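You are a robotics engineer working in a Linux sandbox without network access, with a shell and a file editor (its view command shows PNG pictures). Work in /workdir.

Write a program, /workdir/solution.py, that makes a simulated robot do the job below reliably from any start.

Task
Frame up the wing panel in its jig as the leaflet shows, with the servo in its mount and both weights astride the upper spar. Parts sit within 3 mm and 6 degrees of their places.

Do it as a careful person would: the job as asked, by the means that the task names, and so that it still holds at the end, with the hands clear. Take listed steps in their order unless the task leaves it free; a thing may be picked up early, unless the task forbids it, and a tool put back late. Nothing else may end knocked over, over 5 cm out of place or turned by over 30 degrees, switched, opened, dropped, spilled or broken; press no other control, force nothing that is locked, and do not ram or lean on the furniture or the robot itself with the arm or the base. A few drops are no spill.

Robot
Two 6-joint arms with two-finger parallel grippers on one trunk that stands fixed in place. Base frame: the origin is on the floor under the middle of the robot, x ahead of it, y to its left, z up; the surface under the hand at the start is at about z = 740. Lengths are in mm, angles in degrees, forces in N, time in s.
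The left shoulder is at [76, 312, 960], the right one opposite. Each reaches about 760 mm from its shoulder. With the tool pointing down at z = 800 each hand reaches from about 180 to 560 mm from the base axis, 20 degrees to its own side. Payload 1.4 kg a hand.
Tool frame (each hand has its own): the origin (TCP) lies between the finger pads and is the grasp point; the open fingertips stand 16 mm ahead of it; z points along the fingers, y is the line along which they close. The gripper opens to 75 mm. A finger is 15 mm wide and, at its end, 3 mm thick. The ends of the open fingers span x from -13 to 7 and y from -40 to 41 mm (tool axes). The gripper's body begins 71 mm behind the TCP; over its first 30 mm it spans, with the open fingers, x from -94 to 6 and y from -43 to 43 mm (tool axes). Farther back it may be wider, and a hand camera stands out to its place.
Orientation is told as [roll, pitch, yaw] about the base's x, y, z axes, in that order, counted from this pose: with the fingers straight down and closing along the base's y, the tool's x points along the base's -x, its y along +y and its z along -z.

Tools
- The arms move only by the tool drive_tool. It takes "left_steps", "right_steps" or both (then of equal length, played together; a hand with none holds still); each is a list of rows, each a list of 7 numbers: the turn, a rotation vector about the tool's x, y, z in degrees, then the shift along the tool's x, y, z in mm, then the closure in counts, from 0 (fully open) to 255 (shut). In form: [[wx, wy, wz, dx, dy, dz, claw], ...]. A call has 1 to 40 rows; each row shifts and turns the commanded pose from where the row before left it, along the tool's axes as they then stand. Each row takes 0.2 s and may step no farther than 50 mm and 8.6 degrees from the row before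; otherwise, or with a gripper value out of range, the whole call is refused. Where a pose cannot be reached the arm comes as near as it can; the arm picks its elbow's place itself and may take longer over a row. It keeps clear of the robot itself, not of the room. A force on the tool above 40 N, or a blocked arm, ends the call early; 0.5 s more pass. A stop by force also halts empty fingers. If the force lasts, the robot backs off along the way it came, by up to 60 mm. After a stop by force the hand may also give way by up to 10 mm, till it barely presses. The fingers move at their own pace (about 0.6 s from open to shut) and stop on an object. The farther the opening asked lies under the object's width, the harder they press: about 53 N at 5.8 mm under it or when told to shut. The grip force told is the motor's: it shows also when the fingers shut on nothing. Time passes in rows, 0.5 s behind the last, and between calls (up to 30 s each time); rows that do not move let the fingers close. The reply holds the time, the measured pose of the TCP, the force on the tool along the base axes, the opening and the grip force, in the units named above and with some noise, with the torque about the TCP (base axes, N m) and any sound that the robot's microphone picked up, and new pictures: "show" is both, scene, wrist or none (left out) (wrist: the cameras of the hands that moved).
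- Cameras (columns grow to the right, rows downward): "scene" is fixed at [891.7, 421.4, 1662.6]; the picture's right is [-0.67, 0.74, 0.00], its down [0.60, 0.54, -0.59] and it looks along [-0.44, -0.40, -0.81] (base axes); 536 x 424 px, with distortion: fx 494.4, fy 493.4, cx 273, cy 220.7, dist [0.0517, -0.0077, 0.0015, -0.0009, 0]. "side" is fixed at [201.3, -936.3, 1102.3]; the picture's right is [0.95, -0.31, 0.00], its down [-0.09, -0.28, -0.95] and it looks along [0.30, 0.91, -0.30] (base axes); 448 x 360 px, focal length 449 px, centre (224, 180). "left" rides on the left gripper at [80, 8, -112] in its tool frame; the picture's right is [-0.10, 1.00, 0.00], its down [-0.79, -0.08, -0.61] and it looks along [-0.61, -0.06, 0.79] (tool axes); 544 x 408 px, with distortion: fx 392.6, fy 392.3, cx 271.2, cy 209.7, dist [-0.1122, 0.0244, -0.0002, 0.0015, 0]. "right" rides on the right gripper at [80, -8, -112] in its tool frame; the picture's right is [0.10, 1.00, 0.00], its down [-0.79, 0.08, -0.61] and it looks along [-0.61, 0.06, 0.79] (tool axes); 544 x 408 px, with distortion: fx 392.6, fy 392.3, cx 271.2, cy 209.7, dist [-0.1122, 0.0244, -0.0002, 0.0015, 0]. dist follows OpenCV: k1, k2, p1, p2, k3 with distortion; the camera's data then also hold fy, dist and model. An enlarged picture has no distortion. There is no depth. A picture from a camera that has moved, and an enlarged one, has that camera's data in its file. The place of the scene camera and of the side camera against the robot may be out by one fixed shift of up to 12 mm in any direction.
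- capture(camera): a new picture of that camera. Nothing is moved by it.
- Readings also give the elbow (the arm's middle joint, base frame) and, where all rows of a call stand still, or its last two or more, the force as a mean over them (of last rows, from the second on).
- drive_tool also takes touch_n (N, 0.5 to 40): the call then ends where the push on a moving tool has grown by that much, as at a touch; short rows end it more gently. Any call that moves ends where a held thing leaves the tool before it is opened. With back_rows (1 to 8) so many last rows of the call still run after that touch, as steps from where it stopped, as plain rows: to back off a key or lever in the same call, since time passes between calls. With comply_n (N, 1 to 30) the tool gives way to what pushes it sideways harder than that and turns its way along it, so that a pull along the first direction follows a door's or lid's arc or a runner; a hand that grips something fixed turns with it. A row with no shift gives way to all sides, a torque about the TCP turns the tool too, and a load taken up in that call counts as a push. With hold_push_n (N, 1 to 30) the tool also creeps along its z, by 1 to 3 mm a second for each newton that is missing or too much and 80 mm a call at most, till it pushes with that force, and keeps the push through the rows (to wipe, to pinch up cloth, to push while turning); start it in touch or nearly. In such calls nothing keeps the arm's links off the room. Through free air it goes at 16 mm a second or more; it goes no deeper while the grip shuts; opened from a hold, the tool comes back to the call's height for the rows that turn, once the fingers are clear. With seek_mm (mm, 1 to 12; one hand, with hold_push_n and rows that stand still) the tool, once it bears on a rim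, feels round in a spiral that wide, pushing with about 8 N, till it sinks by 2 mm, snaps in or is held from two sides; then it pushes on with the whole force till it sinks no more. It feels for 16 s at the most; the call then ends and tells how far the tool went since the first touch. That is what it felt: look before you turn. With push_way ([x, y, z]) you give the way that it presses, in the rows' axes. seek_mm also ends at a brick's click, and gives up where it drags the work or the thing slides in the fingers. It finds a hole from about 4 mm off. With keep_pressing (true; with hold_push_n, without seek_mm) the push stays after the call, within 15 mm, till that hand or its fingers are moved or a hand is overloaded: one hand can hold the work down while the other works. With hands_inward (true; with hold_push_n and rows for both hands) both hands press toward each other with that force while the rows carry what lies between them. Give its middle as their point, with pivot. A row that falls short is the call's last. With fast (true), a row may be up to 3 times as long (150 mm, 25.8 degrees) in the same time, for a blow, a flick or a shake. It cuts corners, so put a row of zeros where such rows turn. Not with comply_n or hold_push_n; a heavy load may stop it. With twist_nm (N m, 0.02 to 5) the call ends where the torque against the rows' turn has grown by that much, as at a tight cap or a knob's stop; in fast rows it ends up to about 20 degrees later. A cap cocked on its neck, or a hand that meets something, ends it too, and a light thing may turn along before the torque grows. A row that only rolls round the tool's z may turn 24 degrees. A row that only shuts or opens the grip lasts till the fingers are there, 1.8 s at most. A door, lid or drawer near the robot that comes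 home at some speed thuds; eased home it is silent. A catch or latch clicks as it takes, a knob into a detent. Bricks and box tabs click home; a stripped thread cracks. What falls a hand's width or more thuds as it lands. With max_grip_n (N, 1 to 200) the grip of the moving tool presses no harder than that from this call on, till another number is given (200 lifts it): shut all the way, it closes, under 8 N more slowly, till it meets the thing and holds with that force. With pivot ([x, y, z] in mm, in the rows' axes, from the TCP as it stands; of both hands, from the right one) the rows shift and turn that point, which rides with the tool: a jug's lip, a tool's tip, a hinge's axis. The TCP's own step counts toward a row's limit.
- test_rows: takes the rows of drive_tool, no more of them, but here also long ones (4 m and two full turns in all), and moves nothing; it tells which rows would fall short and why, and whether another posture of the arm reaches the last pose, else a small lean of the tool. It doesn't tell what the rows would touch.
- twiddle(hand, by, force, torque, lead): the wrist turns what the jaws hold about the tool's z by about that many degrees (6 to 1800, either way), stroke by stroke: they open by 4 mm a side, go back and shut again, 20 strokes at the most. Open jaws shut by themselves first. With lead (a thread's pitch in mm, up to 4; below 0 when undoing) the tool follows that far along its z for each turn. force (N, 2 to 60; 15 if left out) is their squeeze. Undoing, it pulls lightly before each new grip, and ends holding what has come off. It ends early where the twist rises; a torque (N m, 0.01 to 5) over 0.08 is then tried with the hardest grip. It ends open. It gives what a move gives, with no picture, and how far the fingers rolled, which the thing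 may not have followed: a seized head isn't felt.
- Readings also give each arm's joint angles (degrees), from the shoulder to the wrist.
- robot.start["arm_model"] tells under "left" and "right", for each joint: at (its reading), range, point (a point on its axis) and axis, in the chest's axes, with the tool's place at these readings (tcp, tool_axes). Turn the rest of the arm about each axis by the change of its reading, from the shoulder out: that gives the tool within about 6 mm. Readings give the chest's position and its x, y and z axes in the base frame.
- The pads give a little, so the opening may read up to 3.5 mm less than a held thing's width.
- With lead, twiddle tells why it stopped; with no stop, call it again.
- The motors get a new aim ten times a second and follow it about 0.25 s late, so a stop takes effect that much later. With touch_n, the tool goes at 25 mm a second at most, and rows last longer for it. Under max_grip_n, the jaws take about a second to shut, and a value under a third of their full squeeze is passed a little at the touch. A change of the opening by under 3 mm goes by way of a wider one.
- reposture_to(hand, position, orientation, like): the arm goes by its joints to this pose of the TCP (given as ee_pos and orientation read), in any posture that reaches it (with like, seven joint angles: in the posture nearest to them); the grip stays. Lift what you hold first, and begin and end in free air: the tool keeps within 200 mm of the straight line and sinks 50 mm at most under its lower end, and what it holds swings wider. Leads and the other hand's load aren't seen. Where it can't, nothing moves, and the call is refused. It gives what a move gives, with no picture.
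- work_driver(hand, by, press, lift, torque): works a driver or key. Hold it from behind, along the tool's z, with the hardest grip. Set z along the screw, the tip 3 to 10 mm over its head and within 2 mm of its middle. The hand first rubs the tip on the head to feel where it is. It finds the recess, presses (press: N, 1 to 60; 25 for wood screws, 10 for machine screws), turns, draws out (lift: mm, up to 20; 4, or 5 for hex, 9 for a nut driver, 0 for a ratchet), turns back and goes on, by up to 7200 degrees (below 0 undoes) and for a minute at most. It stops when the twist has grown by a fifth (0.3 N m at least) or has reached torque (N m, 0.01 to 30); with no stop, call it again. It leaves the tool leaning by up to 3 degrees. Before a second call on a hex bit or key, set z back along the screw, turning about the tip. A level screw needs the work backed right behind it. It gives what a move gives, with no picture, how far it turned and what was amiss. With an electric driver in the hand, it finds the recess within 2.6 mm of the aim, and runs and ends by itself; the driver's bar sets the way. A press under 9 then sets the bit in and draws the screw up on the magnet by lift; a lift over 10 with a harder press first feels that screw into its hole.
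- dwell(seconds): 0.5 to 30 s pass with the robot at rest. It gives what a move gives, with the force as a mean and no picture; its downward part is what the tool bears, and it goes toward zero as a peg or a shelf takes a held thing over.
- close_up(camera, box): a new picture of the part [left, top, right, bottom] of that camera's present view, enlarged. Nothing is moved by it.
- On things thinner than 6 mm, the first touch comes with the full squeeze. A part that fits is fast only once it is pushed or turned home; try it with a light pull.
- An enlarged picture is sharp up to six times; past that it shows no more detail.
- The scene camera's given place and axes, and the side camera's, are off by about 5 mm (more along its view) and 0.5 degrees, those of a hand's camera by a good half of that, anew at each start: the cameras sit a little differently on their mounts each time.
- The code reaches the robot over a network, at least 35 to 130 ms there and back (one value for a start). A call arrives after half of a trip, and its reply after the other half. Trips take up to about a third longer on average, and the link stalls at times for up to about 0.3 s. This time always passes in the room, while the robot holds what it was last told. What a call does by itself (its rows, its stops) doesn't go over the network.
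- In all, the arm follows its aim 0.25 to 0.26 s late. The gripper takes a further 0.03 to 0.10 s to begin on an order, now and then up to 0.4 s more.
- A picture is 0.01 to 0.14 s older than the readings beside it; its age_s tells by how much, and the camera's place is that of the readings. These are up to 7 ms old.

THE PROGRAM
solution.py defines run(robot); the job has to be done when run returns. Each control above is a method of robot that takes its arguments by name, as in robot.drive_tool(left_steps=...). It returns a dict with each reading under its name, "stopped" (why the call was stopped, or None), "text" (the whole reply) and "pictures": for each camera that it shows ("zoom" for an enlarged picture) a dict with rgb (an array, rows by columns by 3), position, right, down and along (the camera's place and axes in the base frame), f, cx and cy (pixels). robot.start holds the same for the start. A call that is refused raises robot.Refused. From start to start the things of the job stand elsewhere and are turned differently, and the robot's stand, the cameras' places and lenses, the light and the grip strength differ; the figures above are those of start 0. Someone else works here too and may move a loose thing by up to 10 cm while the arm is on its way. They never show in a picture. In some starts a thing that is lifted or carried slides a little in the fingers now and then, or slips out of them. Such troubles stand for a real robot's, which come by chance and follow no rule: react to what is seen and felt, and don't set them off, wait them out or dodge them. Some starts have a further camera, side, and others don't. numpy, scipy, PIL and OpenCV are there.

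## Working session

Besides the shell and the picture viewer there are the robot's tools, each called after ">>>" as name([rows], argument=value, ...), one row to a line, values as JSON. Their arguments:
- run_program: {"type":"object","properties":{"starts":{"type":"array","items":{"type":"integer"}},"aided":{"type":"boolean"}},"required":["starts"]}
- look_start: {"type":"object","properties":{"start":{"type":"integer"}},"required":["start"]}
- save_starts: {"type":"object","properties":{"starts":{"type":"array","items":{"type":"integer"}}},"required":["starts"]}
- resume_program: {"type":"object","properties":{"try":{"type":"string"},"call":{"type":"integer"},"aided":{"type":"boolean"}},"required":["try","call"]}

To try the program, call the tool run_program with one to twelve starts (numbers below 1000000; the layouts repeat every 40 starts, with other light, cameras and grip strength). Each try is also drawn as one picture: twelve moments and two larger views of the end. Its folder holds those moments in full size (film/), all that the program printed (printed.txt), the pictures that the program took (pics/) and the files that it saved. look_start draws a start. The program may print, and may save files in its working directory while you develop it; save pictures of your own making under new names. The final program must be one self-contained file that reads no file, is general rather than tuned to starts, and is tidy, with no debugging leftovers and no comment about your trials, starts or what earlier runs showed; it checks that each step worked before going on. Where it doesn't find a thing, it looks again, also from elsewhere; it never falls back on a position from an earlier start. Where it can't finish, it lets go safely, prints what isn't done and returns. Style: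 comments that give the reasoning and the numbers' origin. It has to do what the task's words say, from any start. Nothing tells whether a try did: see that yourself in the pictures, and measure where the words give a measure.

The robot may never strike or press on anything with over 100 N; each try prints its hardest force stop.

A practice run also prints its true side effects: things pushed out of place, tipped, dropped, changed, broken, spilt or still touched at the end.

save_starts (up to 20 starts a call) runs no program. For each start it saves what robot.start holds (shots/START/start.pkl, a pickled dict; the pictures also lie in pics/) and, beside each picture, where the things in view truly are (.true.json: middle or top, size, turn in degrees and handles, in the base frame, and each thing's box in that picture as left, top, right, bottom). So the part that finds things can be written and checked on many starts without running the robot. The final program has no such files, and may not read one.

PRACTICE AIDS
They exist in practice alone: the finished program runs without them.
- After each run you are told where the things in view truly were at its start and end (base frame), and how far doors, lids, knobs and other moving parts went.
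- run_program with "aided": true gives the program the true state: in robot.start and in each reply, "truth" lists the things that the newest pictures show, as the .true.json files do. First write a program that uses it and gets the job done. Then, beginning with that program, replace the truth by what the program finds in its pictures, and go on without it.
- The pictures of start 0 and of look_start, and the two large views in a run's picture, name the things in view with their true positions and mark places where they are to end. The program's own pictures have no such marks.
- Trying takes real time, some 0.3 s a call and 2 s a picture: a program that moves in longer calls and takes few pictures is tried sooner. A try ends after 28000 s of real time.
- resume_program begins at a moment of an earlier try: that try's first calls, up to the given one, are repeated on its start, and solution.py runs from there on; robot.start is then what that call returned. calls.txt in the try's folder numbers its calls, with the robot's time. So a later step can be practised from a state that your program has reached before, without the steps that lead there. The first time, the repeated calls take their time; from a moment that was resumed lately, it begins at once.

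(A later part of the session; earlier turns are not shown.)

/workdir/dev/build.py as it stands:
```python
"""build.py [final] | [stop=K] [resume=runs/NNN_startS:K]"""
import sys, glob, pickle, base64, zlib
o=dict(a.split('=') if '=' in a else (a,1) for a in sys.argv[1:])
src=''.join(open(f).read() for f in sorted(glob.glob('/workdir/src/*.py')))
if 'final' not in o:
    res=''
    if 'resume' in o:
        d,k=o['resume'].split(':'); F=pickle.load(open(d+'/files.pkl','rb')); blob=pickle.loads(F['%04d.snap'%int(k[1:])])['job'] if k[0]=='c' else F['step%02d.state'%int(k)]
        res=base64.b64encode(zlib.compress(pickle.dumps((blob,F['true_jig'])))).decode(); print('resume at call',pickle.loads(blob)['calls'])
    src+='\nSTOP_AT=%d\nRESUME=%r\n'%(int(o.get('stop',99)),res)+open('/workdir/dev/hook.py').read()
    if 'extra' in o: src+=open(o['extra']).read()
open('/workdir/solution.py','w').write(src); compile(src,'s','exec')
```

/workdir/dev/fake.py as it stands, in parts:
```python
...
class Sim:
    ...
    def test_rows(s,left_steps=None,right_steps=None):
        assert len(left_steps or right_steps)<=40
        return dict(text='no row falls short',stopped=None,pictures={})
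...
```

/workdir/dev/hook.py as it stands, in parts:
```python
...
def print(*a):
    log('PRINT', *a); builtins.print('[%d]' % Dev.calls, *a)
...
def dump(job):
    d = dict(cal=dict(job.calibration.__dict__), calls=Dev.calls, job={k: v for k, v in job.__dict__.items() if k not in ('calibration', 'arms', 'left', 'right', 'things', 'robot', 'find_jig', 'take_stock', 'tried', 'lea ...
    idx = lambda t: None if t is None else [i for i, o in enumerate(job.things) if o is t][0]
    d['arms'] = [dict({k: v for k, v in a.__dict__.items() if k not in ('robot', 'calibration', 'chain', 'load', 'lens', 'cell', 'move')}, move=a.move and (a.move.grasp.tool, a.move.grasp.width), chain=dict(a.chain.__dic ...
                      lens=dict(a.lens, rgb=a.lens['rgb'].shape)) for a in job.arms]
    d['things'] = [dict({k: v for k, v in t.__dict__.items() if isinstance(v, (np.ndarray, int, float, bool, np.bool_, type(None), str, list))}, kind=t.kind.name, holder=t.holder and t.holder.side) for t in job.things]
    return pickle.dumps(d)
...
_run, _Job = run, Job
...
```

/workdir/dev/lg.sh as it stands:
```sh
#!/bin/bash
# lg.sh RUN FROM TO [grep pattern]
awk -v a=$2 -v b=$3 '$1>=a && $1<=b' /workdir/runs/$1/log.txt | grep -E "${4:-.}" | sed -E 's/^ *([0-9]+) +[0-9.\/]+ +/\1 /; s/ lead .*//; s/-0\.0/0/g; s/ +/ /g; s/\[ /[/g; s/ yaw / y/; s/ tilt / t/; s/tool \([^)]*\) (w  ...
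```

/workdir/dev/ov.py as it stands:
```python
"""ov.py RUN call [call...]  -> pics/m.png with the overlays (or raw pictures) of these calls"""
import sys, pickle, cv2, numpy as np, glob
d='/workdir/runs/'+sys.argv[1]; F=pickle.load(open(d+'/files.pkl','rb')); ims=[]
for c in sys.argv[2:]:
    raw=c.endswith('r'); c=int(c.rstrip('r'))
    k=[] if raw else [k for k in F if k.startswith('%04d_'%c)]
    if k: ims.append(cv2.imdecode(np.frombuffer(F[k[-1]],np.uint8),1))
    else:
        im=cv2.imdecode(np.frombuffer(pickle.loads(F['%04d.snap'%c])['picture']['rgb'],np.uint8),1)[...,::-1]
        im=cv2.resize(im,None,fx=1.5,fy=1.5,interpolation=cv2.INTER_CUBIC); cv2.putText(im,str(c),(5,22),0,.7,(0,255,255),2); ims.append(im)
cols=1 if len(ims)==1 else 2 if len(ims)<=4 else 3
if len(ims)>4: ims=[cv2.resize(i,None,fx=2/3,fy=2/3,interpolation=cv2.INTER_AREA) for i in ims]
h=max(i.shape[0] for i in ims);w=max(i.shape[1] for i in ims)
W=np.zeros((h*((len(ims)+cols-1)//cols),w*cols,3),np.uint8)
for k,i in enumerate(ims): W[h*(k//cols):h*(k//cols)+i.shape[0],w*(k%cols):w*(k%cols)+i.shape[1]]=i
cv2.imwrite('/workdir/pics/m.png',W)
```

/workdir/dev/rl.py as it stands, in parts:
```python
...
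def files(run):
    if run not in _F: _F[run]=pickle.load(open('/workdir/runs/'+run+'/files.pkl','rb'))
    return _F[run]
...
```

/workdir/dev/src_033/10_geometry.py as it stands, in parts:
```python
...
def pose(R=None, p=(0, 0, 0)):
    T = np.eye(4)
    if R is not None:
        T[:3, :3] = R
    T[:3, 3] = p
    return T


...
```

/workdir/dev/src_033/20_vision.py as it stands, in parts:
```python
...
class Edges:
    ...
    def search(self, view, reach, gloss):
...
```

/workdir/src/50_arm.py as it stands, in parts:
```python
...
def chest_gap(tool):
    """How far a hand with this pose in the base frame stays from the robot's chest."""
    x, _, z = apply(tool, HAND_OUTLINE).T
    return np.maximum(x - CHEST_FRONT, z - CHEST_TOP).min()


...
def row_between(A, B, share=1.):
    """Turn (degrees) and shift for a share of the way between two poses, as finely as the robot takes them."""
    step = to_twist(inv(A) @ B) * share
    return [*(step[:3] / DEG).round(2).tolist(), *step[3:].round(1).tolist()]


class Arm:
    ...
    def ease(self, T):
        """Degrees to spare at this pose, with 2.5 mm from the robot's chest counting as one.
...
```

View /workdir/pics/m.png

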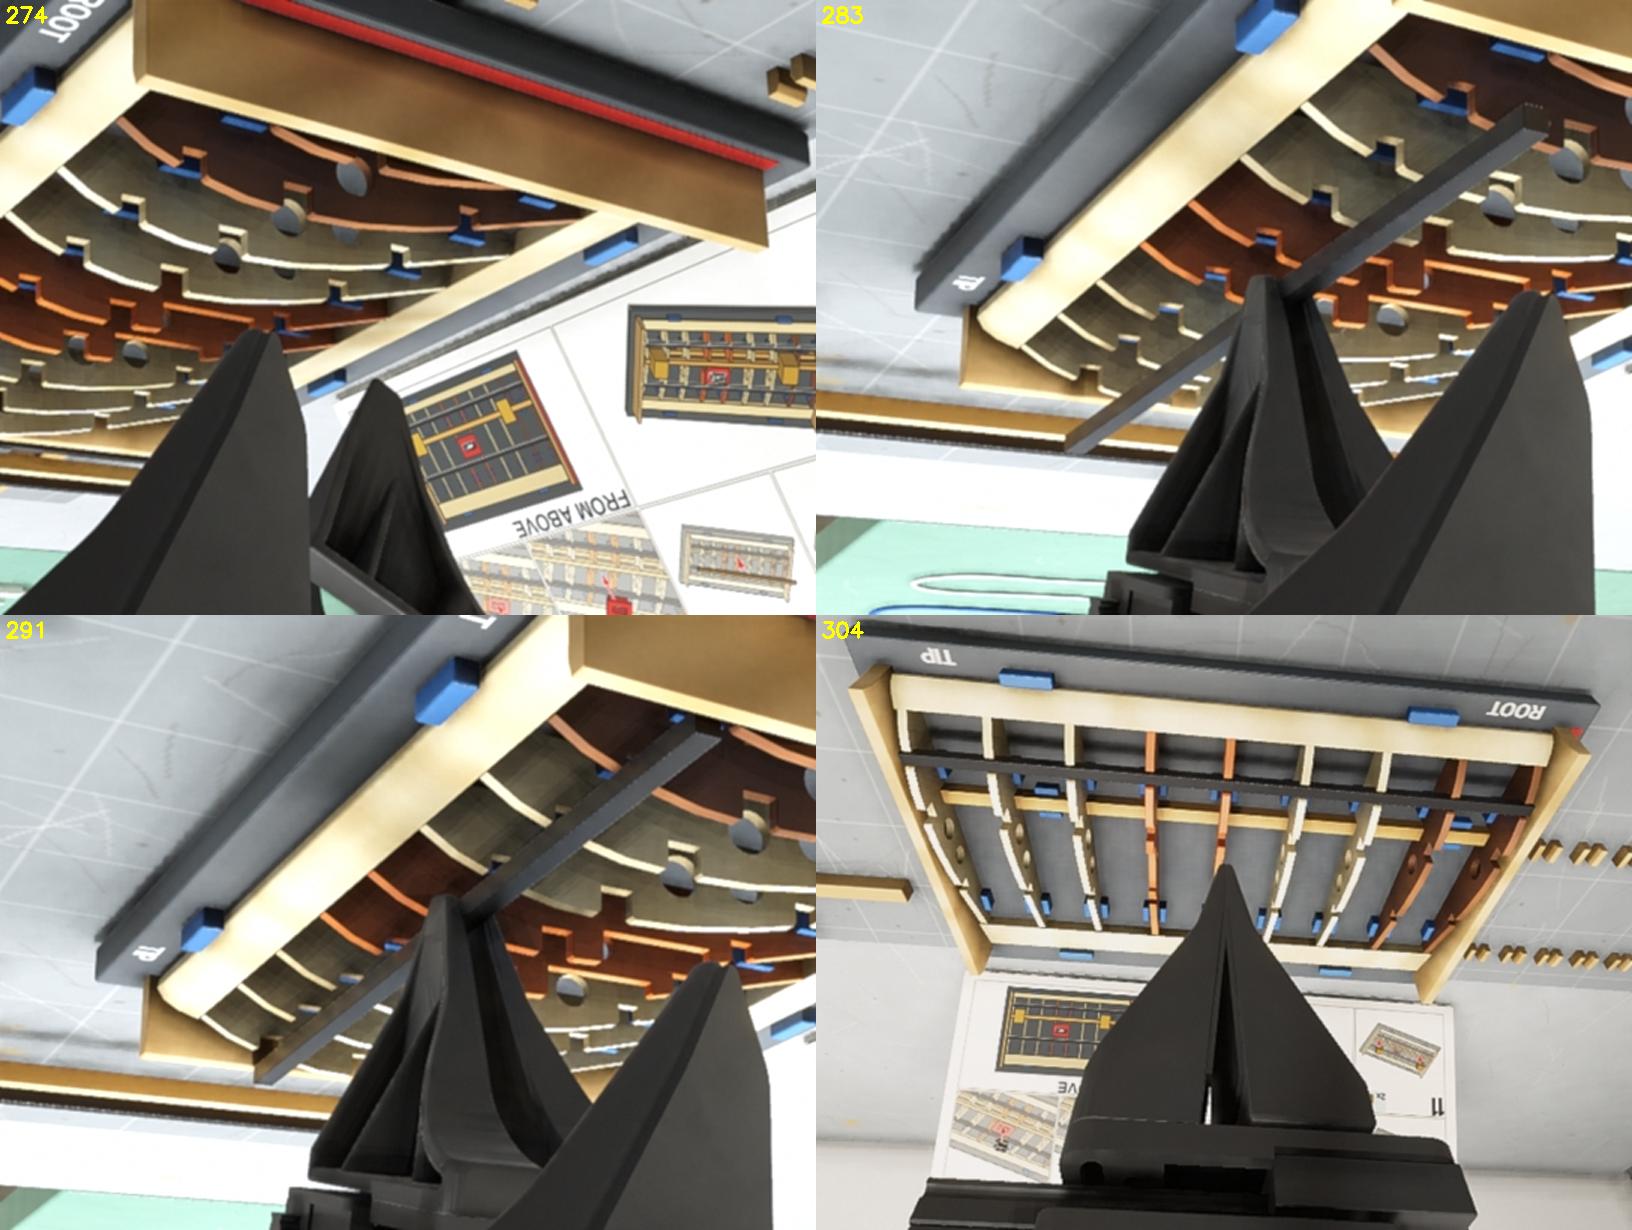

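```bash
cd /workdir; dev/lg.sh 036_start34 336 380 "is_home|PLAN|NUDGE|locate|STEP" | cut -c1-150; python3 dev/ov.py 036_start34 336r 362r 379r 578r
```

```text
336 locate r carbon spar T 0.83 204 [163|164] (-55.7 -0.4 16.7|0 0.4 179.7) 
336 STEP 13 rear carbon spar pics 158
336 PLAN carbon spar right tip [0. -19. -2.8] from (-21.6 -332.4 10.2|0 -15.0 -0.1) to (32.0 13.4 25.9|0.0 -15.0 90.0) cost 0.9 final T open 22 22
338 locate r carbon spar T 0.98 217 (-35.0 -332.3 -2.0|0.0 -0.2 89.8) 
340 locate r carbon spar T 0.97 187 (-35.0 -332.2 -2.0|0.0 -0.6 89.8) 
342 locate r carbon spar T 0.97 194 (-35.0 -332.2 -2.0|0.0 -1.1 89.8) 
357 is_home -> T
360 locate l carbon spar False 0.56 65 [14|8] (31.3 0.8 13.6|0 0 179.6) 
362 locate r carbon spar T 0.84 200 [161|160] (31.6 0.7 13.6|0 0.3 179.8) 
362 STEP 14 upper spar pics 169
362 PLAN spruce spar right tip [0. -19. -2.8] from (-21.6 -295.5 10.2|0.6 -15.0 -0.2) to (-25.0 13.4 32.2|0.0 -15.0 90.0) cost 0.8 final T open 24 24
364 locate r spruce spar T 1.00 200 (-35.0 -295.4 -2.0|0 -0.8 89.8) 
366 locate r spruce spar T 0.99 180 (-35.0 -295.3 -2.0|0 -1.3 89.9) 
376 is_home -> T
379 locate l spruce spar T 0.90 162 [143|137] (-25.8 -0.2 19.9|0 0.6 179.9) 
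379 STEP 15 servo mount pics 177
```

View /workdir/pics/m.png

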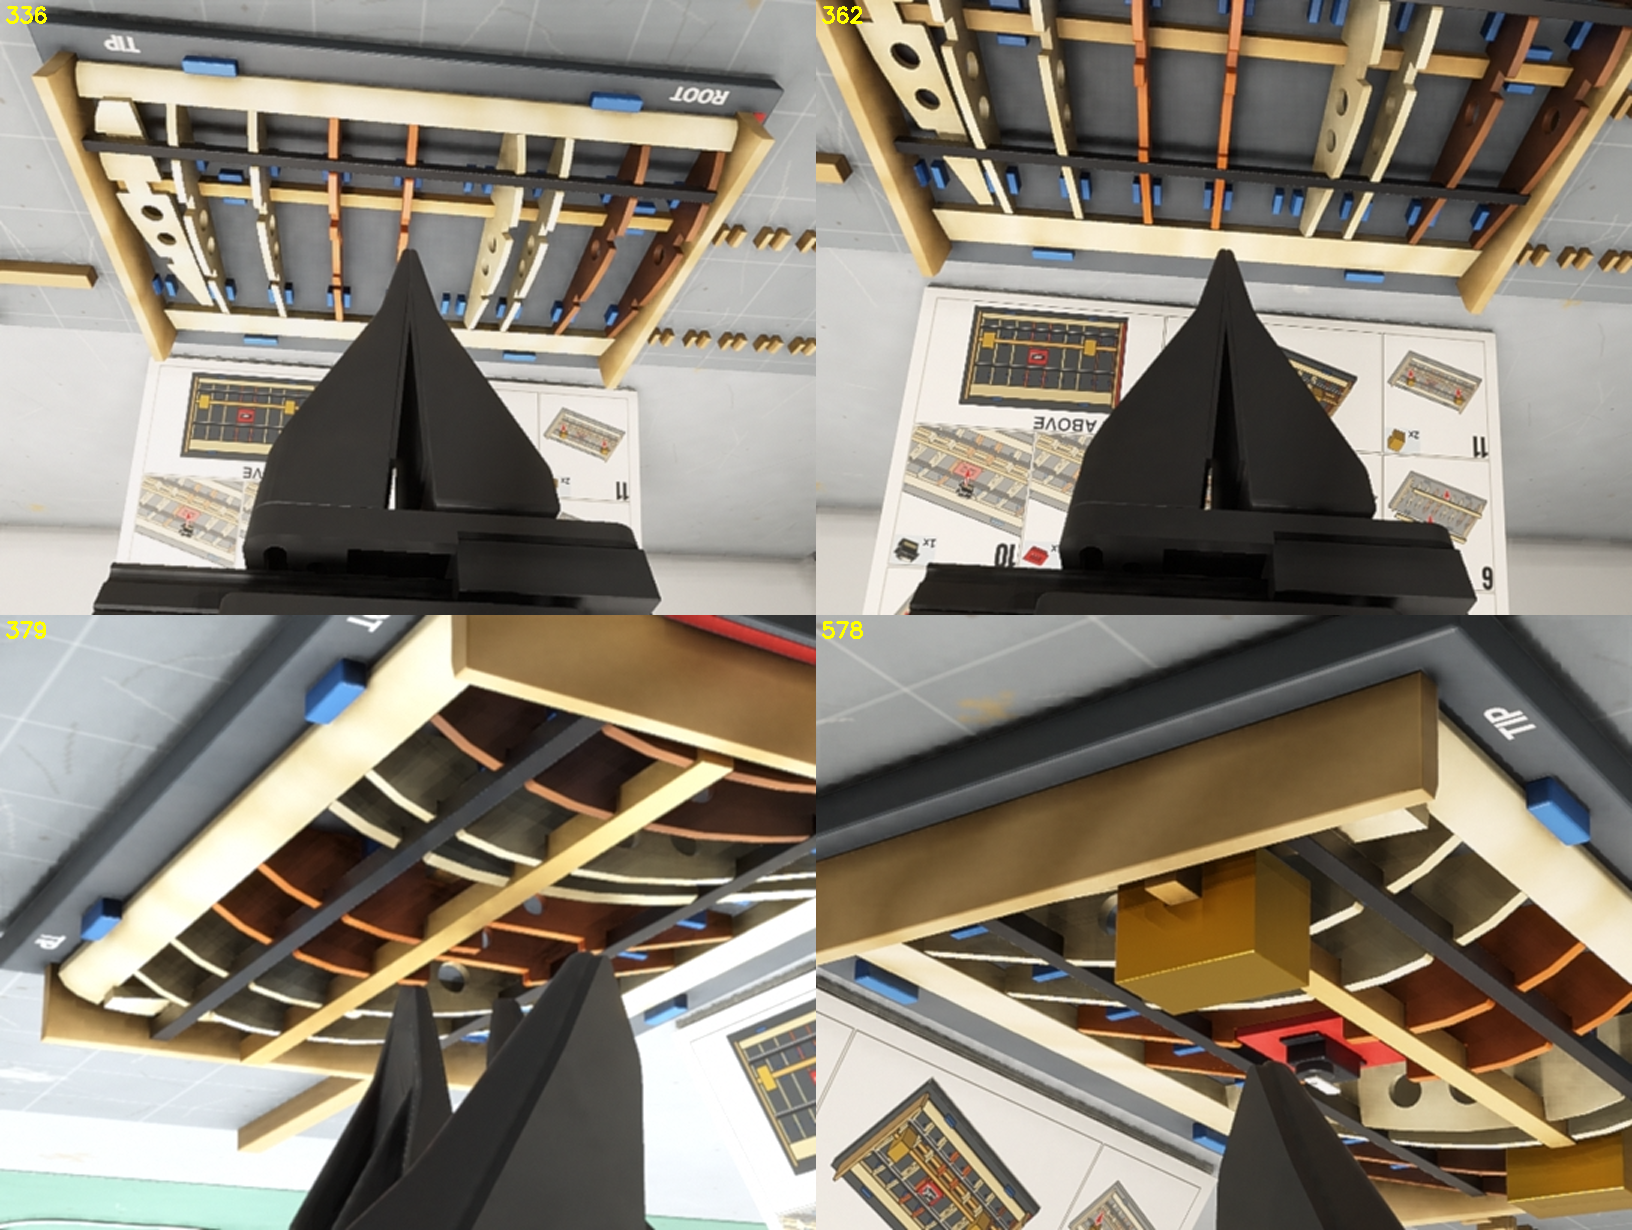

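```bash
cd /workdir; dev/lg.sh 036_start65 88 98 "play|PRINT|TEXT|test|miss|PLAN" | cut -c1-200; echo; dev/lg.sh 036_start65 350 360 "play|PRINT|TEXT|test|miss|PLAN" | cut -c1-200;  grep -E "^ *(94|354|356) .*play" runs/036_start65/log.txt | cut -c1-400; python3 - <<'E'
import pickle
F=pickle.load(open('/workdir/runs/036_start65/files.pkl','rb'))
for c,n,k,r in F['replies']:
    if c in (2,94,96,354,356): print(c,n,len(k.get('left_steps',[])),r['text'][:700].replace('\n',' | '))
E
```

```text
88 play l 24 w 3.6 F [0.8 0. 2.2] held (0.6 114.7 -0.1|0.0 0.1 0.1)
91 play l 3 tool (-31.5 114.7 29.6|0.1 0.1 0) w 19.4 F [-1.6 0.4 0.3] 
92 play l 8 tool (-31.0 113.8 59.4|0.1 0.1 -0.1) w 19.4 F [2. -0.6 -1.5] 
93 PLAN orange rib right tip [-28. 0. 14.] from (1.4 229.0 15.1|0.0 -15.0 0.0) to (-33.6 -38.0 29.1|0.0 -15.0 0.0) cost 2.6 final T open 20 20
94 TEXT ["left hand out of reach, approached as far as the arm can: row 27 (row 27: the arm would meet the robot's body; short by 10.0 mm and 2.0 degrees)"]
94 play l 38 tool (-121.2 328.5 146.1|-14.5 -26.7 -27.5) w 74.8 F [1. -1.3 -0.7] 
94 PRINT the left arm was held up
95 play l 1 tool (-121.2 328.5 146.1|-14.5 -26.7 -27.5) w 74.8 F [0.9 -1.6 0.3] 
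95 PLAN orange rib left tip [-12. 0. 14.] from (13.7 229.0 13.1|0.0 -30.0 0.0) to (-21.3 -38.0 27.1|0.0 -30.0 0.0) cost 4.9 final T open 20 20
96 play l 22 tool (13.9 228.8 37.9|-0.1 -29.8 -0.2) w 19.3 F [0.4 -0.5 0.4] 
98 play l 11 tool (14.2 229.1 12.1|-1.9 -29.9 0.9) w 19.3 F [-0.3 -0.1 -0.4] 

351 play l 3 tool (-30.6 78.6 30.3|0.1 -0.6 0.5) w 19.7 F [-1.8 1.4 -0.2] 
352 play l 8 tool (-31.5 77.9 61.9|0.2 -0.5 0.4) w 19.7 F [0.6 0.1 -0.3] 
353 PLAN leading edge right tip [0. -19. -2.8] from (-13.3 -369.8 11.1|0.0 15.0 -0.1) to (-14.0 -21.7 40.6|0.0 15.0 -90.0) cost 1.7 final False open 28.0 28.0
354 TEXT ["left hand out of reach, approached as far as the arm can: row 27 (row 27: the arm would meet the robot's body; short by 4.0 mm and 1.0 degrees)"]
354 play l 39 tool (-120.8 316.4 142.3|-15.8 -25.3 -26.7) w 74.8 F [0.6 -1.2 -0.9] 
354 PRINT the left arm was held up
355 play l 1 tool (-121.8 316.8 141.5|-15.8 -25.2 -26.7) w 74.8 F [0.6 0.5 0.8] 
355 PLAN leading edge right tip [0. -57. -2.8] from (16.4 -369.9 10.3|0.0 -15.0 -0.1) to (-14.0 -89.4 39.8|0.0 -15.0 -90.0) cost 2.6 final False open 28.0 28.0
356 TEXT ["left hand out of reach, approached as far as the arm can: row 3 (row 3: the arm would meet the robot's body; short by 3.0 mm and 1.0 degrees)"]
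356 play l 17 tool (-122.0 316.9 141.3|-15.8 -25.2 -26.7) w 74.8 F [1.1 -1.1 0. ] 
356 PRINT the left arm was held up
357 play l 1 tool (-122.1 316.9 141.3|-15.8 -25.2 -26.7) w 74.8 F [1.4 -0.7 -0.1] 
357 PLAN leading edge right tip [0. -57. 0.1] from (9.6 -369.9 8.4|0.1 -45.0 -0.1) to (-14.0 -69.4 37.9|0.0 -45.0 90.0) cost 3.6 final False open 28.0 28.0
358 TEXT ["left hand out of reach, approached as far as the arm can: row 3 (row 3: the arm would meet the robot's body; short by 3.0 mm and 1.0 degrees)"]
358 play l 17 tool (-122.3 317.0 141.1|-15.9 -25.1 -26.6) w 74.8 F [0.8 -0.1 -0.6] 
358 PRINT the left arm was held up
359 play l 1 tool (-122.3 317.1 140.9|-15.9 -25.1 -26.6) w 74.8 F [0.2 0. 0.2] 
359 PLAN leading edge right tip [0. -19. -2.8] from (-13.3 -369.8 11.1|0.0 15.0 -0.1) to (-14.0 -135.7 40.6|0.0 15.0 -90.0) cost 5.1 final False open 28.0 28.0
360 TEXT ["left hand out of reach, approached as far as the arm can: row 4 (row 4: the arm would meet the robot's body; short by 5.0 mm and 1.0 degrees)"]
360 play l 17 tool (-122.9 317.4 141.5|-15.7 -25.3 -27.1) w 74.8 F [-0.4 0.4 1.6] 
360 PRINT the left arm was held up
  94  198.3/388   play l 38 tool (-121.2 328.5 146.1|-14.5 -26.7 -27.5) w 74.8 F [ 1.  -1.3 -0.7]  lead [-33.36, -18.94, 2.53, 18.92, -14.57, -43.4] [[-0.12, -0.54, -0.12, -0.32, -0.26, -0.17], [0.09, 0.25, 0.25, 0.26, 0.25, 0.06]]
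 354  689.6/1301   play l 39 tool (-120.8 316.4 142.3|-15.8 -25.3 -26.7) w 74.8 F [ 0.6 -1.2 -0.9]  lead [-36.73, -21.65, 3.75, 20.17, -15.25, -47.3] [[-0.16, -0.99, 0.85, -1.54, -0.39, -0.05], [0.23, -0.32, 1.82, -0.3, 0.19, 0.37]]
 356  700.5/1320   play l 17 tool (-122.0 316.9 141.3|-15.8 -25.2 -26.7) w 74.8 F [ 1.1 -1.1  0. ]  lead [-36.69, -21.54, 3.35, 20.21, -15.19, -47.24] [[-0.16, -0.99, 0.85, -1.54, -0.39, -0.05], [0.23, -0.32, 1.82, -0.3, 0.19, 0.37]]
2 drive_tool 0 t: 8.3 | left_ee_pos: [331.7, 318.2, 950.8] | left_orientation: [3.4, -41.7, -45.3] | left_ft_force: [1.0, -0.5, 0.9] | left_torque: [0.01, 0.01, -0.01] | left_gripper_width: 75.0 | left_grip_force: 0.0 | left_joint angles: [-17.5, -17.8, 0.0, 130.8, 41.4, 55.7, -53.6] | left_elbow: [1.7, 282.4, 1214.7] | right_ee_pos: [348.6, -104.9, 970.0] | right_orientation: [1.3, -2.3, 0.0] | right_ft_force: [2.0, 1.2, 0.6] | right_torque: [0.04, 0.05, 0.0] | right_gripper_width: 36.0 | right_grip_force: 0.1 | right_joint angles: [30.4, 22.8, 0.0, 79.0, 75.5, 90.1, 30.4] | right_elbow: [166.3, -236.7, 1205.1] | right joints allow a turn about the tool's z of: [90.0, -150.0] | chest position: [0.0, 0.1, 960.0] | chest axes: [[1.0, 0.0, 0.0],
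94 drive_tool 38 t: 198.3 | left_ee_pos: [245.0, 211.7, 917.4] | left_orientation: [-17.4, -29.3, -23.6] | left_ft_force: [1.0, -1.3, -0.7] | left_torque: [0.01, -0.01, 0.03] | left_gripper_width: 74.8 | left_grip_force: 0.1 | left_joint angles: [9.0, -28.8, 0.0, 143.2, 41.3, 66.0, -13.9] | left_elbow: [-48.2, 317.3, 1191.8] | left hand out of reach, approached as far as the arm can: row 27 (row 27: the arm would meet the robot's body; short by 10.0 mm and 2.0 degrees) | right_ee_pos: [255.9, -518.1, 939.1] | right_orientation: [-2.0, -40.4, 45.7] | right_ft_force: [0.5, -0.2, -0.5] | right_torque: [-0.04, 0.02, 0.02] | right_gripper_width: 74.9 | right_grip_force: 0.1 | right_joint angles: [-62.4, 11.1, 0.0, 104.7, 76.6, 51.2, -111.7] | rig
96 drive_tool 22 t: 205.3 | left_ee_pos: [379.2, 111.9, 807.3] | left_orientation: [-5.4, -30.8, 5.1] | left_ft_force: [0.4, -0.5, 0.4] | left_torque: [0.01, 0.05, 0.04] | left_gripper_width: 19.3 | left_grip_force: 0.1 | left_joint angles: [33.1, 18.8, 0.0, 128.2, 4.8, 103.9, 33.1] | left_elbow: [144.7, 242.9, 1212.3] | right_ee_pos: [255.9, -518.1, 939.1] | right_orientation: [-2.0, -40.4, 45.7] | right_ft_force: [0.7, 0.3, -0.2] | right_torque: [0.02, 0.01, 0.03] | right_gripper_width: 74.9 | right_grip_force: 0.1 | right_joint angles: [-62.4, 11.1, 0.0, 104.7, 76.6, 51.2, -111.7] | right_elbow: [92.3, -358.7, 1221.9] | left joints allow a turn about the tool's z of: [160.0, -80.0] | chest position: [0.0, 0.1, 960.0] | chest axes: [[1.0, 0.0,
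354 drive_tool 39 t: 689.6 | left_ee_pos: [244.6, 199.5, 914.3] | left_orientation: [-18.6, -27.9, -23.5] | left_ft_force: [0.6, -1.2, -0.9] | left_torque: [-0.01, 0.03, 0.06] | left_gripper_width: 74.8 | left_grip_force: 0.1 | left_joint angles: [12.2, -26.7, 0.0, 142.9, 39.8, 66.5, -10.8] | left_elbow: [-35.7, 318.2, 1195.9] | left hand out of reach, approached as far as the arm can: row 27 (row 27: the arm would meet the robot's body; short by 4.0 mm and 1.0 degrees) | right_ee_pos: [254.7, -516.5, 939.4] | right_orientation: [-1.8, -40.0, 45.6] | right_ft_force: [-0.1, -0.3, 0.2] | right_torque: [0.01, 0.01, -0.04] | right_gripper_width: 75.4 | right_grip_force: 0.1 | right_joint angles: [-62.2, 10.6, 0.0, 105.1, 76.6, 51.5, -111.4] | rig
356 drive_tool 17 t: 700.5 | left_ee_pos: [243.4, 200.0, 913.2] | left_orientation: [-18.6, -27.8, -23.5] | left_ft_force: [1.1, -1.1, 0.0] | left_torque: [-0.04, -0.02, 0.02] | left_gripper_width: 74.8 | left_grip_force: 0.0 | left_joint angles: [12.3, -26.8, 0.0, 143.1, 39.8, 66.5, -10.8] | left_elbow: [-36.5, 323.6, 1196.1] | left hand out of reach, approached as far as the arm can: row 3 (row 3: the arm would meet the robot's body; short by 3.0 mm and 1.0 degrees) | right_ee_pos: [254.7, -516.5, 939.3] | right_orientation: [-1.8, -40.0, 45.6] | right_ft_force: [-0.1, 0.4, -0.8] | right_torque: [-0.03, 0.02, -0.01] | right_gripper_width: 75.4 | right_grip_force: 0.1 | right_joint angles: [-62.2, 10.6, 0.0, 105.1, 76.6, 51.5, -111.4] | righ
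```

```bash
cd /workdir; dev/lg.sh 036_start66 432 660 "PRINT|TEXT|PLAN|identify|is_home|STEP|test (row|the|left)|locate|load" | cut -c1-175 | grep -v "no hand can look"
```

```text
432 identify servo margin False 2 2 0.00 0 None 
436 identify servo margin False 3 5 0.00 0 None 
439 identify servo margin False 4 5 0.00 0 None 
445 identify servo margin False 1 10 0.91 143 (-132.9 158.8 -14.0|-0.1 -0.2 122.9) 
451 identify servo margin T 2 16 0.91 156 (-131.9 159.3 -14.0|-0.1 -0.2 123.3) 
454 identify weight margin T 1 9 0.94 153 (-131.5 377.4 -14.0|0.0 0.0 28.2) 
457 identify weight margin T 1 9 0.95 124 (-152.0 288.8 -13.9|-0.1 -0.1 11.8) 
457 PLAN mount left tip [0. -9.7 6. ] from (-179.4 45.0 7.9|0.0 15.0 16.2) to (-137.6 45.0 7.9|0 15.0 0) cost 8.0 final False open 48 48
460 test left hand would fall short: row 6, 7, 8, 9, 10, 11, 12, 13 (row 6: the arm would meet the robot's body; short by 10.0 mm and 0.0 degrees; another posture of the arm r
460 PRINT the left arm would come too near the robot itself
462 PLAN mount right tip [0. -9.7 6. ] from (-179.4 45.0 7.9|0.0 15.0 16.2) to (-137.6 45.0 7.9|0 15.0 0) cost 10.5 final False open 48 48
463 TEXT ["left hand out of reach, approached as far as the arm can: row 27 (row 27: the arm would meet the robot's body; short by 10.0 mm and 3.0 degrees)"]
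464 PRINT the left arm was held up
465 PLAN mount left tip [0. -9.7 6. ] from (-179.4 45.0 7.9|0.0 15.0 16.2) to (-137.6 45.0 7.9|0 15.0 0) cost 14.0 final False open 48 48
470 locate l mount False 0.00 0 [-0|-0] (-191.3 41.5 -14.0|0 0 106.2) 
473 locate l mount False 0.00 0 [-0|-0] (-191.3 41.5 -14.0|0 0 106.2) 
476 load own T 0.55 48 (-144.4 45.0 30.5|-8.7 -0.9 90.2) slid [-0.9 -9. -0.1 -5.8 -0.1 1.4] 
477 load side False 0.67 14 [-5|7] (-144.4 45.0 30.5|-8.7 -0.9 90.2) slid [0. -0. 0.] 
480 load own T 0.57 51 (-149.8 45.5 -0.1|0.3 2.4 89.5) slid [0.9 -0. 1.6 -0. -0.2 -0. ] 
484 locate r mount T 0.98 61 [60|62] (-147.7 46.2 -14.0|0 0.0 94.1) 
487 locate l mount T 1.00 127 [127|125] (-148.1 45.9 -13.9|-0.1 0.2 94.0) 
487 PLAN mount right tip [0. 0. 6.] from (-149.7 45.9 8.1|-0.2 -0.1 4.0) to (5.0 -20.5 32.0|0.0 0.0 90.0) cost 8.9 final T open 48 37
488 TEXT ["left hand out of reach, approached as far as the arm can: row 30 (row 30: the arm would meet the robot's body; short by 12.0 mm and 3.0 degrees)"]
489 TEXT ["left hand out of reach, approached as far as the arm can: row 1 (row 1: the arm would meet the robot's body; short by 5.0 mm and 1.0 degrees)"]
489 PRINT the left arm was held up
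490 PLAN mount left tip [0. 0.4 6.1] from (-140.5 46.5 6.1|0.2 -24.9 -176.1) to (5.0 -11.3 30.0|0.0 -25.0 -90.0) cost 12.2 final T open 48 37
496 locate l mount T 1.00 99 [99|99] (-149.0 43.1 -13.1|0 -0.5 93.7) 
499 locate l mount T 0.94 94 [88|88] (-149.7 42.8 -13.3|0.0 -0.3 93.8) 
502 locate l mount T 0.97 98 [95|95] (-148.5 43.5 -13.3|0.1 -0.5 93.8) 
505 locate l mount T 0.99 99 [98|98] (-148.2 43.7 -13.6|0.0 -0.6 93.8) 
508 locate l mount T 0.98 103 [101|102] (-148.6 43.2 -13.3|-0.1 -0.4 93.8) 
514 load own T 0.68 46 (6.1 -12.3 56.9|1.5 0 -179.4) slid [0.3 -1.4 -0.6 3.3 -0.2 -14.5] 
515 load side False 0.45 22 [-5|-5] (6.1 -12.3 56.9|1.5 0 -179.4) slid [0. -0. -0.] 
517 load own False 0.39 25 (11.4 -22.4 31.7|5.8 6.9 180.0) slid [0. 0. 0. -0. 0. -0.] 
520 load own False 0.33 16 (1.9 -12.9 -0.9|-1.7 -0.9 -179.5) slid [0. 0. 0. -0. 0. -0.] 
521 load side False 0.00 0 [-0|-0] (1.9 -12.9 -0.9|-1.7 -0.9 -179.5) slid [0. -0. -0.] 
521 PRINT the mount is not seen in the fingers
521 PRINT the mount has left the fingers
524 locate l mount False 0.44 55 [-53|-16] (5.0 -19.0 10.0|0.0 0.0 180.0) 
530 identify mount margin T 1 7 0.88 195 (-147.5 45.3 -13.9|-0.2 0.2 93.8) 
530 PLAN mount right tip [0. 0. 6.] from (-149.0 45.3 8.1|-0.2 -0.2 3.8) to (5.0 -20.5 32.0|0.0 0.0 90.0) cost 13.0 final T open 48 37
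531 TEXT ["left hand out of reach, approached as far as the arm can: row 24 (row 24: the arm would meet the robot's body; short by 10.0 mm and 2.0 degrees)"]
531 PRINT the left arm was held up
533 PRINT the mount would not go in
534 locate r leading edge T 0.97 125 [121|118] (-82.0 0.6 0.3|0.0 0.2 0) 
535 locate r trailing edge T 0.99 73 [72|70] (88.3 0.3 0.1|0 -0.3 0.2) 
536 locate r carbon spar False 0.59 114 [36|43] (-55.4 0.1 16.8|0.0 0.5 -179.6) 
538 locate l carbon spar T 0.79 195 [142|156] (-55.8 -0.5 16.8|0 -0.5 0.0) 
539 locate r carbon spar T 0.80 127 [96|69] (31.6 0.0 13.6|0 -0.1 0.1) 
540 locate r spruce spar T 0.92 168 [154|145] (-25.5 -0.1 20.0|0.0 -0.4 0.1) 
540 STEP 15 servo mount pics 224
540 PLAN mount left tip [0. 0.4 6.1] from (-139.9 45.9 6.1|0.2 -24.8 -176.3) to (5.0 -11.3 30.0|0.0 -25.0 -90.0) cost 16.2 final T open 48 37
546 locate l mount T 0.99 98 [97|97] (-148.5 43.8 -13.0|-0.1 -0.6 93.6) 
549 locate l mount T 0.97 99 [96|96] (-149.2 43.5 -13.2|0.1 -0.1 93.7) 
552 locate l mount T 0.98 100 [98|98] (-149.1 43.8 -13.1|0.1 -0.5 93.8) 
555 locate l mount T 0.98 98 [96|94] (-147.3 43.7 -13.0|-0.1 -0.1 93.9) 
558 locate l mount T 0.99 98 [97|97] (-147.7 44.3 -13.0|0 -0.5 93.8) 
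562 PRINT the fingers did not close on the mount
564 PRINT the left arm was held up
570 identify mount margin T 1 8 0.97 179 (-147.6 46.0 -13.9|-0.1 0.1 94.1) 
570 PLAN mount right tip [0. 0. 6.] from (-149.2 45.9 8.1|-0.1 -0.1 4.1) to (5.0 -20.5 32.0|0.0 0.0 90.0) cost 17.0 final T open 48 37
571 TEXT ["left hand out of reach, approached as far as the arm can: row 23 (row 23: the arm would meet the robot's body; short by 12.0 mm and 3.0 degrees)"]
571 PRINT the left arm was held up
572 PLAN mount left tip [0. 0.4 6.1] from (-140.0 46.6 6.0|0.1 -24.9 -175.9) to (5.0 -11.3 30.0|0.0 -25.0 -90.0) cost 19.7 final T open 48 37
575 PRINT the left arm was held up
577 PLAN mount right tip [0. 0. 6.] from (-149.2 45.9 8.1|-0.1 -0.1 4.1) to (5.0 -20.5 32.0|0.0 0.0 90.0) cost 21.0 final T open 48 37
586 locate r mount False 0.00 0 [-0|-0] (-147.6 46.0 -13.9|-0.1 0.1 94.1) 
589 locate r mount False 0.00 0 [-0|-0] (-147.6 46.0 -13.9|-0.1 0.1 94.1) 
593 load own T 0.79 74 (4.3 -19.7 36.4|0.5 0.1 179.7) slid [0.3 -0.1 0.5 -1.6 -0.3 -0.9] 
594 load side T 0.88 28 [24|22] (4.3 -19.9 36.6|0.6 0.1 179.7) slid [0.1 0.1 -0.3] 
596 load own T 0.72 66 (9.9 -18.1 26.5|-5.3 5.8 -179.8) slid [-0.4 0. 0. 0. -0. 0. ] 
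599 load own T 0.98 101 (4.7 -21.6 12.2|1.0 -0.7 -179.8) slid [-1.2 0.7 -0.2 0.9 0.1 -1.4] 
600 load side T 0.86 50 [42|42] (4.7 -20.6 10.3|0.6 -0.7 -179.8) slid [-0.4 -1. 1.9] 
600 is_home -> T
603 locate l mount T 0.95 82 [78|77] (5.2 -19.9 10.3|0.4 -0.2 179.4) 
603 STEP 16 servo pics 241
603 PLAN servo right tip [0. 0. 17.] from (-133.2 158.3 19.0|0.2 -0.1 33.3) to (5.0 -17.5 38.7|0.0 0.0 -90.0) cost 5.0 final T open 28 28
608 locate r servo T 0.87 62 [53|55] (-131.2 158.5 -14.1|-0.3 -0.3 123.1) 
611 locate r servo T 0.89 79 [69|67] (-131.1 157.2 -14.1|-0.4 0.0 123.1) 
615 load own T 0.89 51 (5.0 -19.2 38.2|0.9 -0.1 -0.3) slid [0.3 0.6 -0.1 -2. -0.3 2.1] 
616 load side T 0.95 40 [38|36] (5.0 -18.9 38.7|1.5 -0.1 -0.3) slid [0.6 0.1 -0.5] 
618 load own T 0.79 27 (9.2 -17.1 28.7|8.4 -16.0 -2.2) slid [-0.2 -0. 0.7 0. -0.1 0. ] 
621 load own T 0.92 45 (3.4 -22.1 3.6|-0.5 0.3 0.6) slid [-0.3 -0.6 0. -1.7 -0.1 2.7] 
622 load side T 0.62 21 [8|4] (3.4 -20.6 5.5|-0.3 0.3 0.6) slid [0.2 1.4 -1.9] 
622 is_home -> T
625 locate l servo T 0.81 62 [47|31] (3.8 -20.6 5.6|-0.7 -0.6 1.7) 
627 locate r servo T 0.89 80 [70|51] (3.7 -20.5 5.3|0.7 -0.6 1.5) 
627 PLAN servo right tip [0. 0. 18.5] from (3.4 -22.4 39.8|-0.6 -0.7 91.5) to (5.0 -20.5 40.2|0.0 0.0 90.0) cost 5.1 final T open 28 28
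630 locate r servo T 0.93 74 [68|71] (4.6 -20.3 13.4|8.6 -1.6 -0.4) 
632 locate r servo T 0.90 79 [42|70] (4.6 -22.9 12.6|5.4 -2.1 -0.4) 
635 load own T 0.68 26 (5.7 -21.0 36.8|-3.1 0.1 0.0) slid [0. 3.2 -0.2 0.2 -0.6 -0.3] 
636 load side T 0.85 53 [-29|44] (5.7 -17.6 27.8|-5.7 0.1 0.0) slid [2.6 -3.7 9.4] 
638 load own False 0.45 9 (7.1 -21.1 28.2|-8.4 -15.9 1.2) slid [0. 0. 0. 0. 0. -0.] 
640 load own False 0.45 15 (3.8 -15.5 19.3|0.4 -0.2 0.4) slid [0. 0. 0. 0. 0. -0.] 
641 load side T 0.59 41 [12|10] (3.8 -18.4 20.0|-0.2 -0.2 0.4) slid [0.6 2.5 -1.1] 
641 is_home -> False
643 load own False 0.38 8 (5.6 -31.1 10.3|-2.0 -0.4 -0.9) slid [0. 0. 0. -0. 0. 0.] 
644 load side T 0.69 27 [-28|15] (5.8 -14.9 16.5|24.1 -0.4 -0.9) slid [-26.2 -5.1 -2.8] 
644 is_home -> False
647 load own T 1.00 15 (7.4 -15.8 28.0|8.4 -15.7 -1.2) slid [0.1 0. -0. 0. -0.1 0. ] 
649 load own T 1.00 16 (3.8 -21.1 11.2|0.7 -0.2 0.7) slid [0.6 -1.4 -0.3 0.8 -0.8 0.6] 
650 load side False 0.48 20 [-2|-21] (3.8 -21.1 11.2|0.7 -0.2 0.7) slid [0. 0. -0.] 
650 is_home -> False
652 load own False 1.00 12 (5.4 -19.2 7.7|-0.1 -0.1 -0.5) slid [0. 0. 0. 0. 0. 0.] 
653 load side False 0.47 23 [-3|-14] (5.4 -19.2 7.7|-0.1 -0.1 -0.5) slid [0. 0. 0.] 
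653 PRINT the servo is not seen in the fingers
653 PRINT the servo has left the fingers
657 locate r servo False 0.50 65 [-82|1] (4.6 -22.9 12.6|5.4 -2.1 -0.4) 
659 locate r servo False 0.31 28 [-33|-29] (5.0 -19.0 5.7|0.0 0.0 0.0) 
```

```bash
cd /workdir; cat > dev/probe_fold.py <<'E'
def run(robot):
    import pickle, re
    job = _Job(robot); arm = job.left; out = []
    def rows_for(qs):
        rows, now = [], arm.aim
        for q in qs:
            T = arm.chain.pose(q); rows.append(row_between(now, T) + [0]); now = T
        return rows
    for q0 in (-30, 10, 50):
        for q1 in (-35, -20, -5, 10, 25):
            for pitch, q4 in ((-40, 90), (-20, 90), (0, 90), (-20, 55), (-20, 125)):
                qs = [np.array([q0, q1, q2, 180 + pitch - q1 - q2, q4, q0 - 20]) for q2 in np.arange(104, 170, 2.)]
                qs = [q for q in qs if arm.chain.ease(q) > 1]
                if not qs: continue
                pre = [arm.q + (qs[0] - arm.q) * s for s in (.25, .5, .75)]
                try: text = robot.test_rows(left_steps=rows_for(pre + qs))['text']
                except robot.Refused as e: text = 'REFUSED ' + str(e)
                m = re.search(r'\(row (\d+): ([^;]*)', text)
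                i = int(m[1]) - 4 if m else None
                out.append((q0, q1, pitch, q4, None if i is None else qs[max(i, 0)], m[2] if m else text[:30], qs[-1], None if i is None else chest_gap(arm.chain.pose(qs[max(i, 0)]))))
    pickle.dump(dict(out=out, low=arm.chain.low, high=arm.chain.high), open('probe.pkl', 'wb'))
E
python3 dev/build.py extra=dev/probe_fold.py; dev/lg.sh 036_start66 490 513 "play|test|look" | cut -c1-150
```

```text
490 play l 1 tool (-147.9 280.7 142.4|-24.7 -16.4 -11.7) w 75.2 F [0.8 -0.7 -0.1] 
491 test every row is in reach
493 play l 49 tool (-138.0 48.9 79.0|0.2 -24.4 -175.9) w 48.0 F [-1.4 1.2 0.1] 
494 test every row is in reach
495 play l 7 tool (-139.9 48.1 26.6|-0.1 -24.7 -175.6) w 48.0 F [-0.7 0.5 0.5] 
496 look l jig False 0.55 23 [0. 0. 0.]
497 test every row is in reach
498 play l 9 tool (-141.3 42.8 13.3|-0.3 -24.8 -176.2) w 48.0 F [1.8 -2.9 -0.2] 
499 look l jig False 0.57 26 [0. 0. 0.]
500 test every row is in reach
501 play l 4 tool (-140.9 44.3 10.8|-0.2 -25.0 -176.0) w 48.0 F [-0.5 0.2 -0.2] 
502 look l jig False 0.58 26 [0. 0. 0.]
503 test every row is in reach
504 play l 5 tool (-138.6 43.6 12.5|-0.4 -24.5 -176.1) w 48.0 F [-0.5 0.4 0.8] 
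505 look l jig False 0.95 39 [0. 0. 0.]
506 test every row is in reach
507 play l 4 tool (-140.8 43.7 11.3|-0.4 -24.8 -176.1) w 48.0 F [0.3 0.1 0.4] 
508 look l jig False 0.61 27 [0. 0. 0.]
509 test every row is in reach
510 play l 5 tool (-141.0 44.4 12.2|-0.3 -24.8 -176.1) w 48.0 F [0.3 1.2 0.4] 
511 play l 3 tool (-140.1 45.3 17.2|-0.2 -24.8 -176.1) w 28.2 F [0.4 -1.6 -1.3] 
513 play l 42 w 0.6 F [-0.2 -0.1 0.1] held (7.7 -20.3 43.9|0.2 0.6 -179.8)
```

>>> run_program(starts=[65])

```text
start 65: the program ran to its end; ended at 8 s after 75 calls; force stops 0; side effects: none; picture: runs/037_start65/film.png
truly, at the start (base frame, mm): brown root rib middle [402.0, 147.0, 766.0], turned -90.0 degrees; brown root rib middle [402.0, 287.0, 766.0], turned -90.0 degrees; balsa rib middle [402.0, 315.0, 766.0], turned -90.0 degrees; balsa rib middle [402.0, 91.0, 766.0], turned -90.0 degrees; orange servo rib middle [402.0, 231.0, 766.0], turned -90.0 degrees; orange servo rib middle [402.0, 119.0, 766.0], turned -90.0 degrees; balsa rib middle [402.0, 203.0, 766.0], turned -90.0 degrees; balsa rib middle [402.0, 259.0, 766.0], turned -90.0 degrees; balsa rib middle [402.0, 175.0, 766.0], turned -90.0 degrees; spruce spar middle [332.0, -332.0, 768.0], turned 0.0 degrees; spruce spar middle [332.0, -406.0, 768.0], turned 0.0 degrees; carbon spar middle [332.0, -369.0, 767.0], turned 0.0 degrees; carbon spar middle [332.0, -443.0, 767.0], turned 0.0 degrees; leading edge strip middle [332.0, -480.0, 770.0], turned 0.0 degrees; trailing edge strip middle [332.0, -524.0, 768.0], turned 0.0 degrees; servo mount middle [173.0, 150.0, 757.0], turned -88.0 degrees
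truly, at the end (base frame, mm): brown root rib middle [402.0, 147.0, 766.0], turned -90.0 degrees; brown root rib middle [402.0, 287.0, 766.0], turned -90.0 degrees; balsa rib middle [402.0, 315.0, 766.0], turned -90.0 degrees; balsa rib middle [402.0, 91.0, 766.0], turned -90.0 degrees; orange servo rib middle [402.0, 231.0, 766.0], turned -90.0 degrees; orange servo rib middle [402.0, 119.0, 766.0], turned -90.0 degrees; balsa rib middle [402.0, 203.0, 766.0], turned -90.0 degrees; balsa rib middle [402.0, 259.0, 766.0], turned -90.0 degrees; balsa rib middle [402.0, 175.0, 766.0], turned -90.0 degrees; spruce spar middle [332.0, -332.0, 768.0], turned 0.0 degrees; spruce spar middle [332.0, -406.0, 768.0], turned 0.0 degrees; carbon spar middle [332.0, -369.0, 767.0], turned 0.0 degrees; carbon spar middle [332.0, -443.0, 767.0], turned 0.0 degrees; leading edge strip middle [332.0, -480.0, 770.0], turned 0.0 degrees; trailing edge strip middle [332.0, -524.0, 768.0], turned 0.0 degrees; servo mount middle [173.0, 150.0, 757.0], turned -88.0 degrees
```

```bash
cd /workdir; python3 - <<'E'
import pickle,numpy as np
d=pickle.load(open('runs/037_start65/probe.pkl','rb')); print(d['low'],d['high'])
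rows={}
for q0,q1,p,q4,q,why,last,g in d['out']:
    rows.setdefault((q0,q1),[]).append('   ok>%3.0f   '%last[2] if q is None else '%3.0f/%3.0f %s%3.0f'%(q[2],q[3],'B' if 'body' in why else 'P' if 'posture' in why else 'o',g))
print('(pitch,q4): (-40,90) (-20,90) (0,90) (-20,55) (-20,125)')
for k,v in rows.items(): print(k,' | '.join(v))
E
python3 - <<'E'
import pickle,numpy as np,glob,re
Q=[]
for d in sorted(glob.glob('/workdir/runs/03[36]_start*')):
    F=pickle.load(open(d+'/files.pkl','rb'))
    for c,n,k,r in F['replies']:
        if n=='drive_tool':
            s='left' if 'left_steps' in k else 'right'; q=r[s+'_joint angles']; Q.append(q)
            if 'out of reach' in r['text'] and not d.endswith('65'): print(d[-11:],c,s[0],np.round(q),re.search(r'row \d+: ([^;]*)',r['text'])[1][-20:],len(k[s+'_steps']),re.search(r'row (\d+)',r['text'])[1])
Q=np.array(Q); print(np.percentile(Q[:,3],[50,90,99,99.9,100]))
E
```

```text
[-148.  -88.    2.  -88.    2. -118.] [173. 118. 175.  88. 178. 118.]
(pitch,q4): (-40,90) (-20,90) (0,90) (-20,55) (-20,125)
(-30, -35)    ok>168    | 158/ 37 B  5 | 130/ 85 B 91 | 164/ 31 B-12 | 164/ 31 B-18
(-30, -20)    ok>168    | 162/ 18 B -4 | 146/ 54 B-11 | 162/ 18 B-28 | 160/ 20 B-22
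(-30, -5)    ok>168    | 168/ -3 B-27 | 148/ 37 B 10 | 152/ 13 B-12 | 156/  9 B -6
(-30, 10)    ok>168    | 162/-12 B-47 | 154/ 16 B -9 | 158/ -8 B-26 | 160/-10 B -7
(-30, 25)    ok>168    | 162/-27 B-65 | 152/  3 B-45 | 168/-33 B-61 | 164/-29 B-27
(10, -35)    ok>168    | 138/ 57 B 56 | 138/ 77 B 56 | 136/ 59 B 77 | 148/ 47 B 52
(10, -20) 166/ -6 B-16 | 162/ 18 B  6 | 138/ 62 B 23 | 162/ 18 B -7 | 158/ 22 B 30
(10, -5) 168/-23 B-24 | 160/  5 B-20 | 146/ 39 B 21 | 156/  9 B-13 | 166/ -1 B-22
(10, 10)    ok>168    | 154/ -4 B-11 | 158/ 12 B-10 | 154/ -4 B-15 | 156/ -6 B-16
(10, 25)    ok>168    | 156/-21 B-19 | 144/ 11 B-12 | 156/-21 B-22 | 154/-19 B-10
(50, -35) 166/  9 B -0 | 152/ 43 B -3 | 130/ 85 B 91 | 158/ 37 B -3 | 140/ 55 B 68
(50, -20) 166/ -6 B-23 | 148/ 32 B  8 | 146/ 54 B-11 | 152/ 28 B -7 | 156/ 24 B -2
(50, -5) 156/-11 B-23 | 150/ 15 B  4 | 136/ 49 B-10 | 140/ 25 B -4 | 154/ 11 B-31
(50, 10) 142/-12 B-15 | 146/  4 B-22 | 134/ 36 B  6 | 134/ 16 B -5 | 138/ 12 B-14
(50, 25) 138/-23 B-19 | 104/ 31 o 49 | 136/ 19 B-15 | 104/ 31 o 49 | 104/ 31 o 47
033_start22 491 l [  75.   77.    0.   43.   44.  131. -106.] eet the robot's body 12 8
033_start22 612 l [ 43.  68.   0.  18.  79. 104.  45.] se from this posture 40 29
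033_start29 506 l [ 17.  -4.   0. 140.  46.  90.   1.] eet the robot's body 25 18
036_start66 463 l [ 19. -28.   0. 139.  48.  65.   0.] eet the robot's body 40 27
036_start66 488 l [ 20. -24.   0. 142.  41.  68.   9.] eet the robot's body 40 30
036_start66 489 l [ 20. -24.   0. 142.  41.  68.   9.] eet the robot's body 8 1
036_start66 531 l [ 23. -26.   0. 140.  44.  71.  -2.] eet the robot's body 38 24
036_start66 571 l [ 16. -24.   0. 140.  45.  64.  -7.] eet the robot's body 36 23
036_start66 1007 l [ 25. -33.   0. 137.  52.  76.  -2.] eet the robot's body 40 29
036_start66 1013 l [  5. -31.   0. 136.  57.  61. -12.] eet the robot's body 40 28
[ 84.9    126.9    146.374  153.6837 164.2   ]
```

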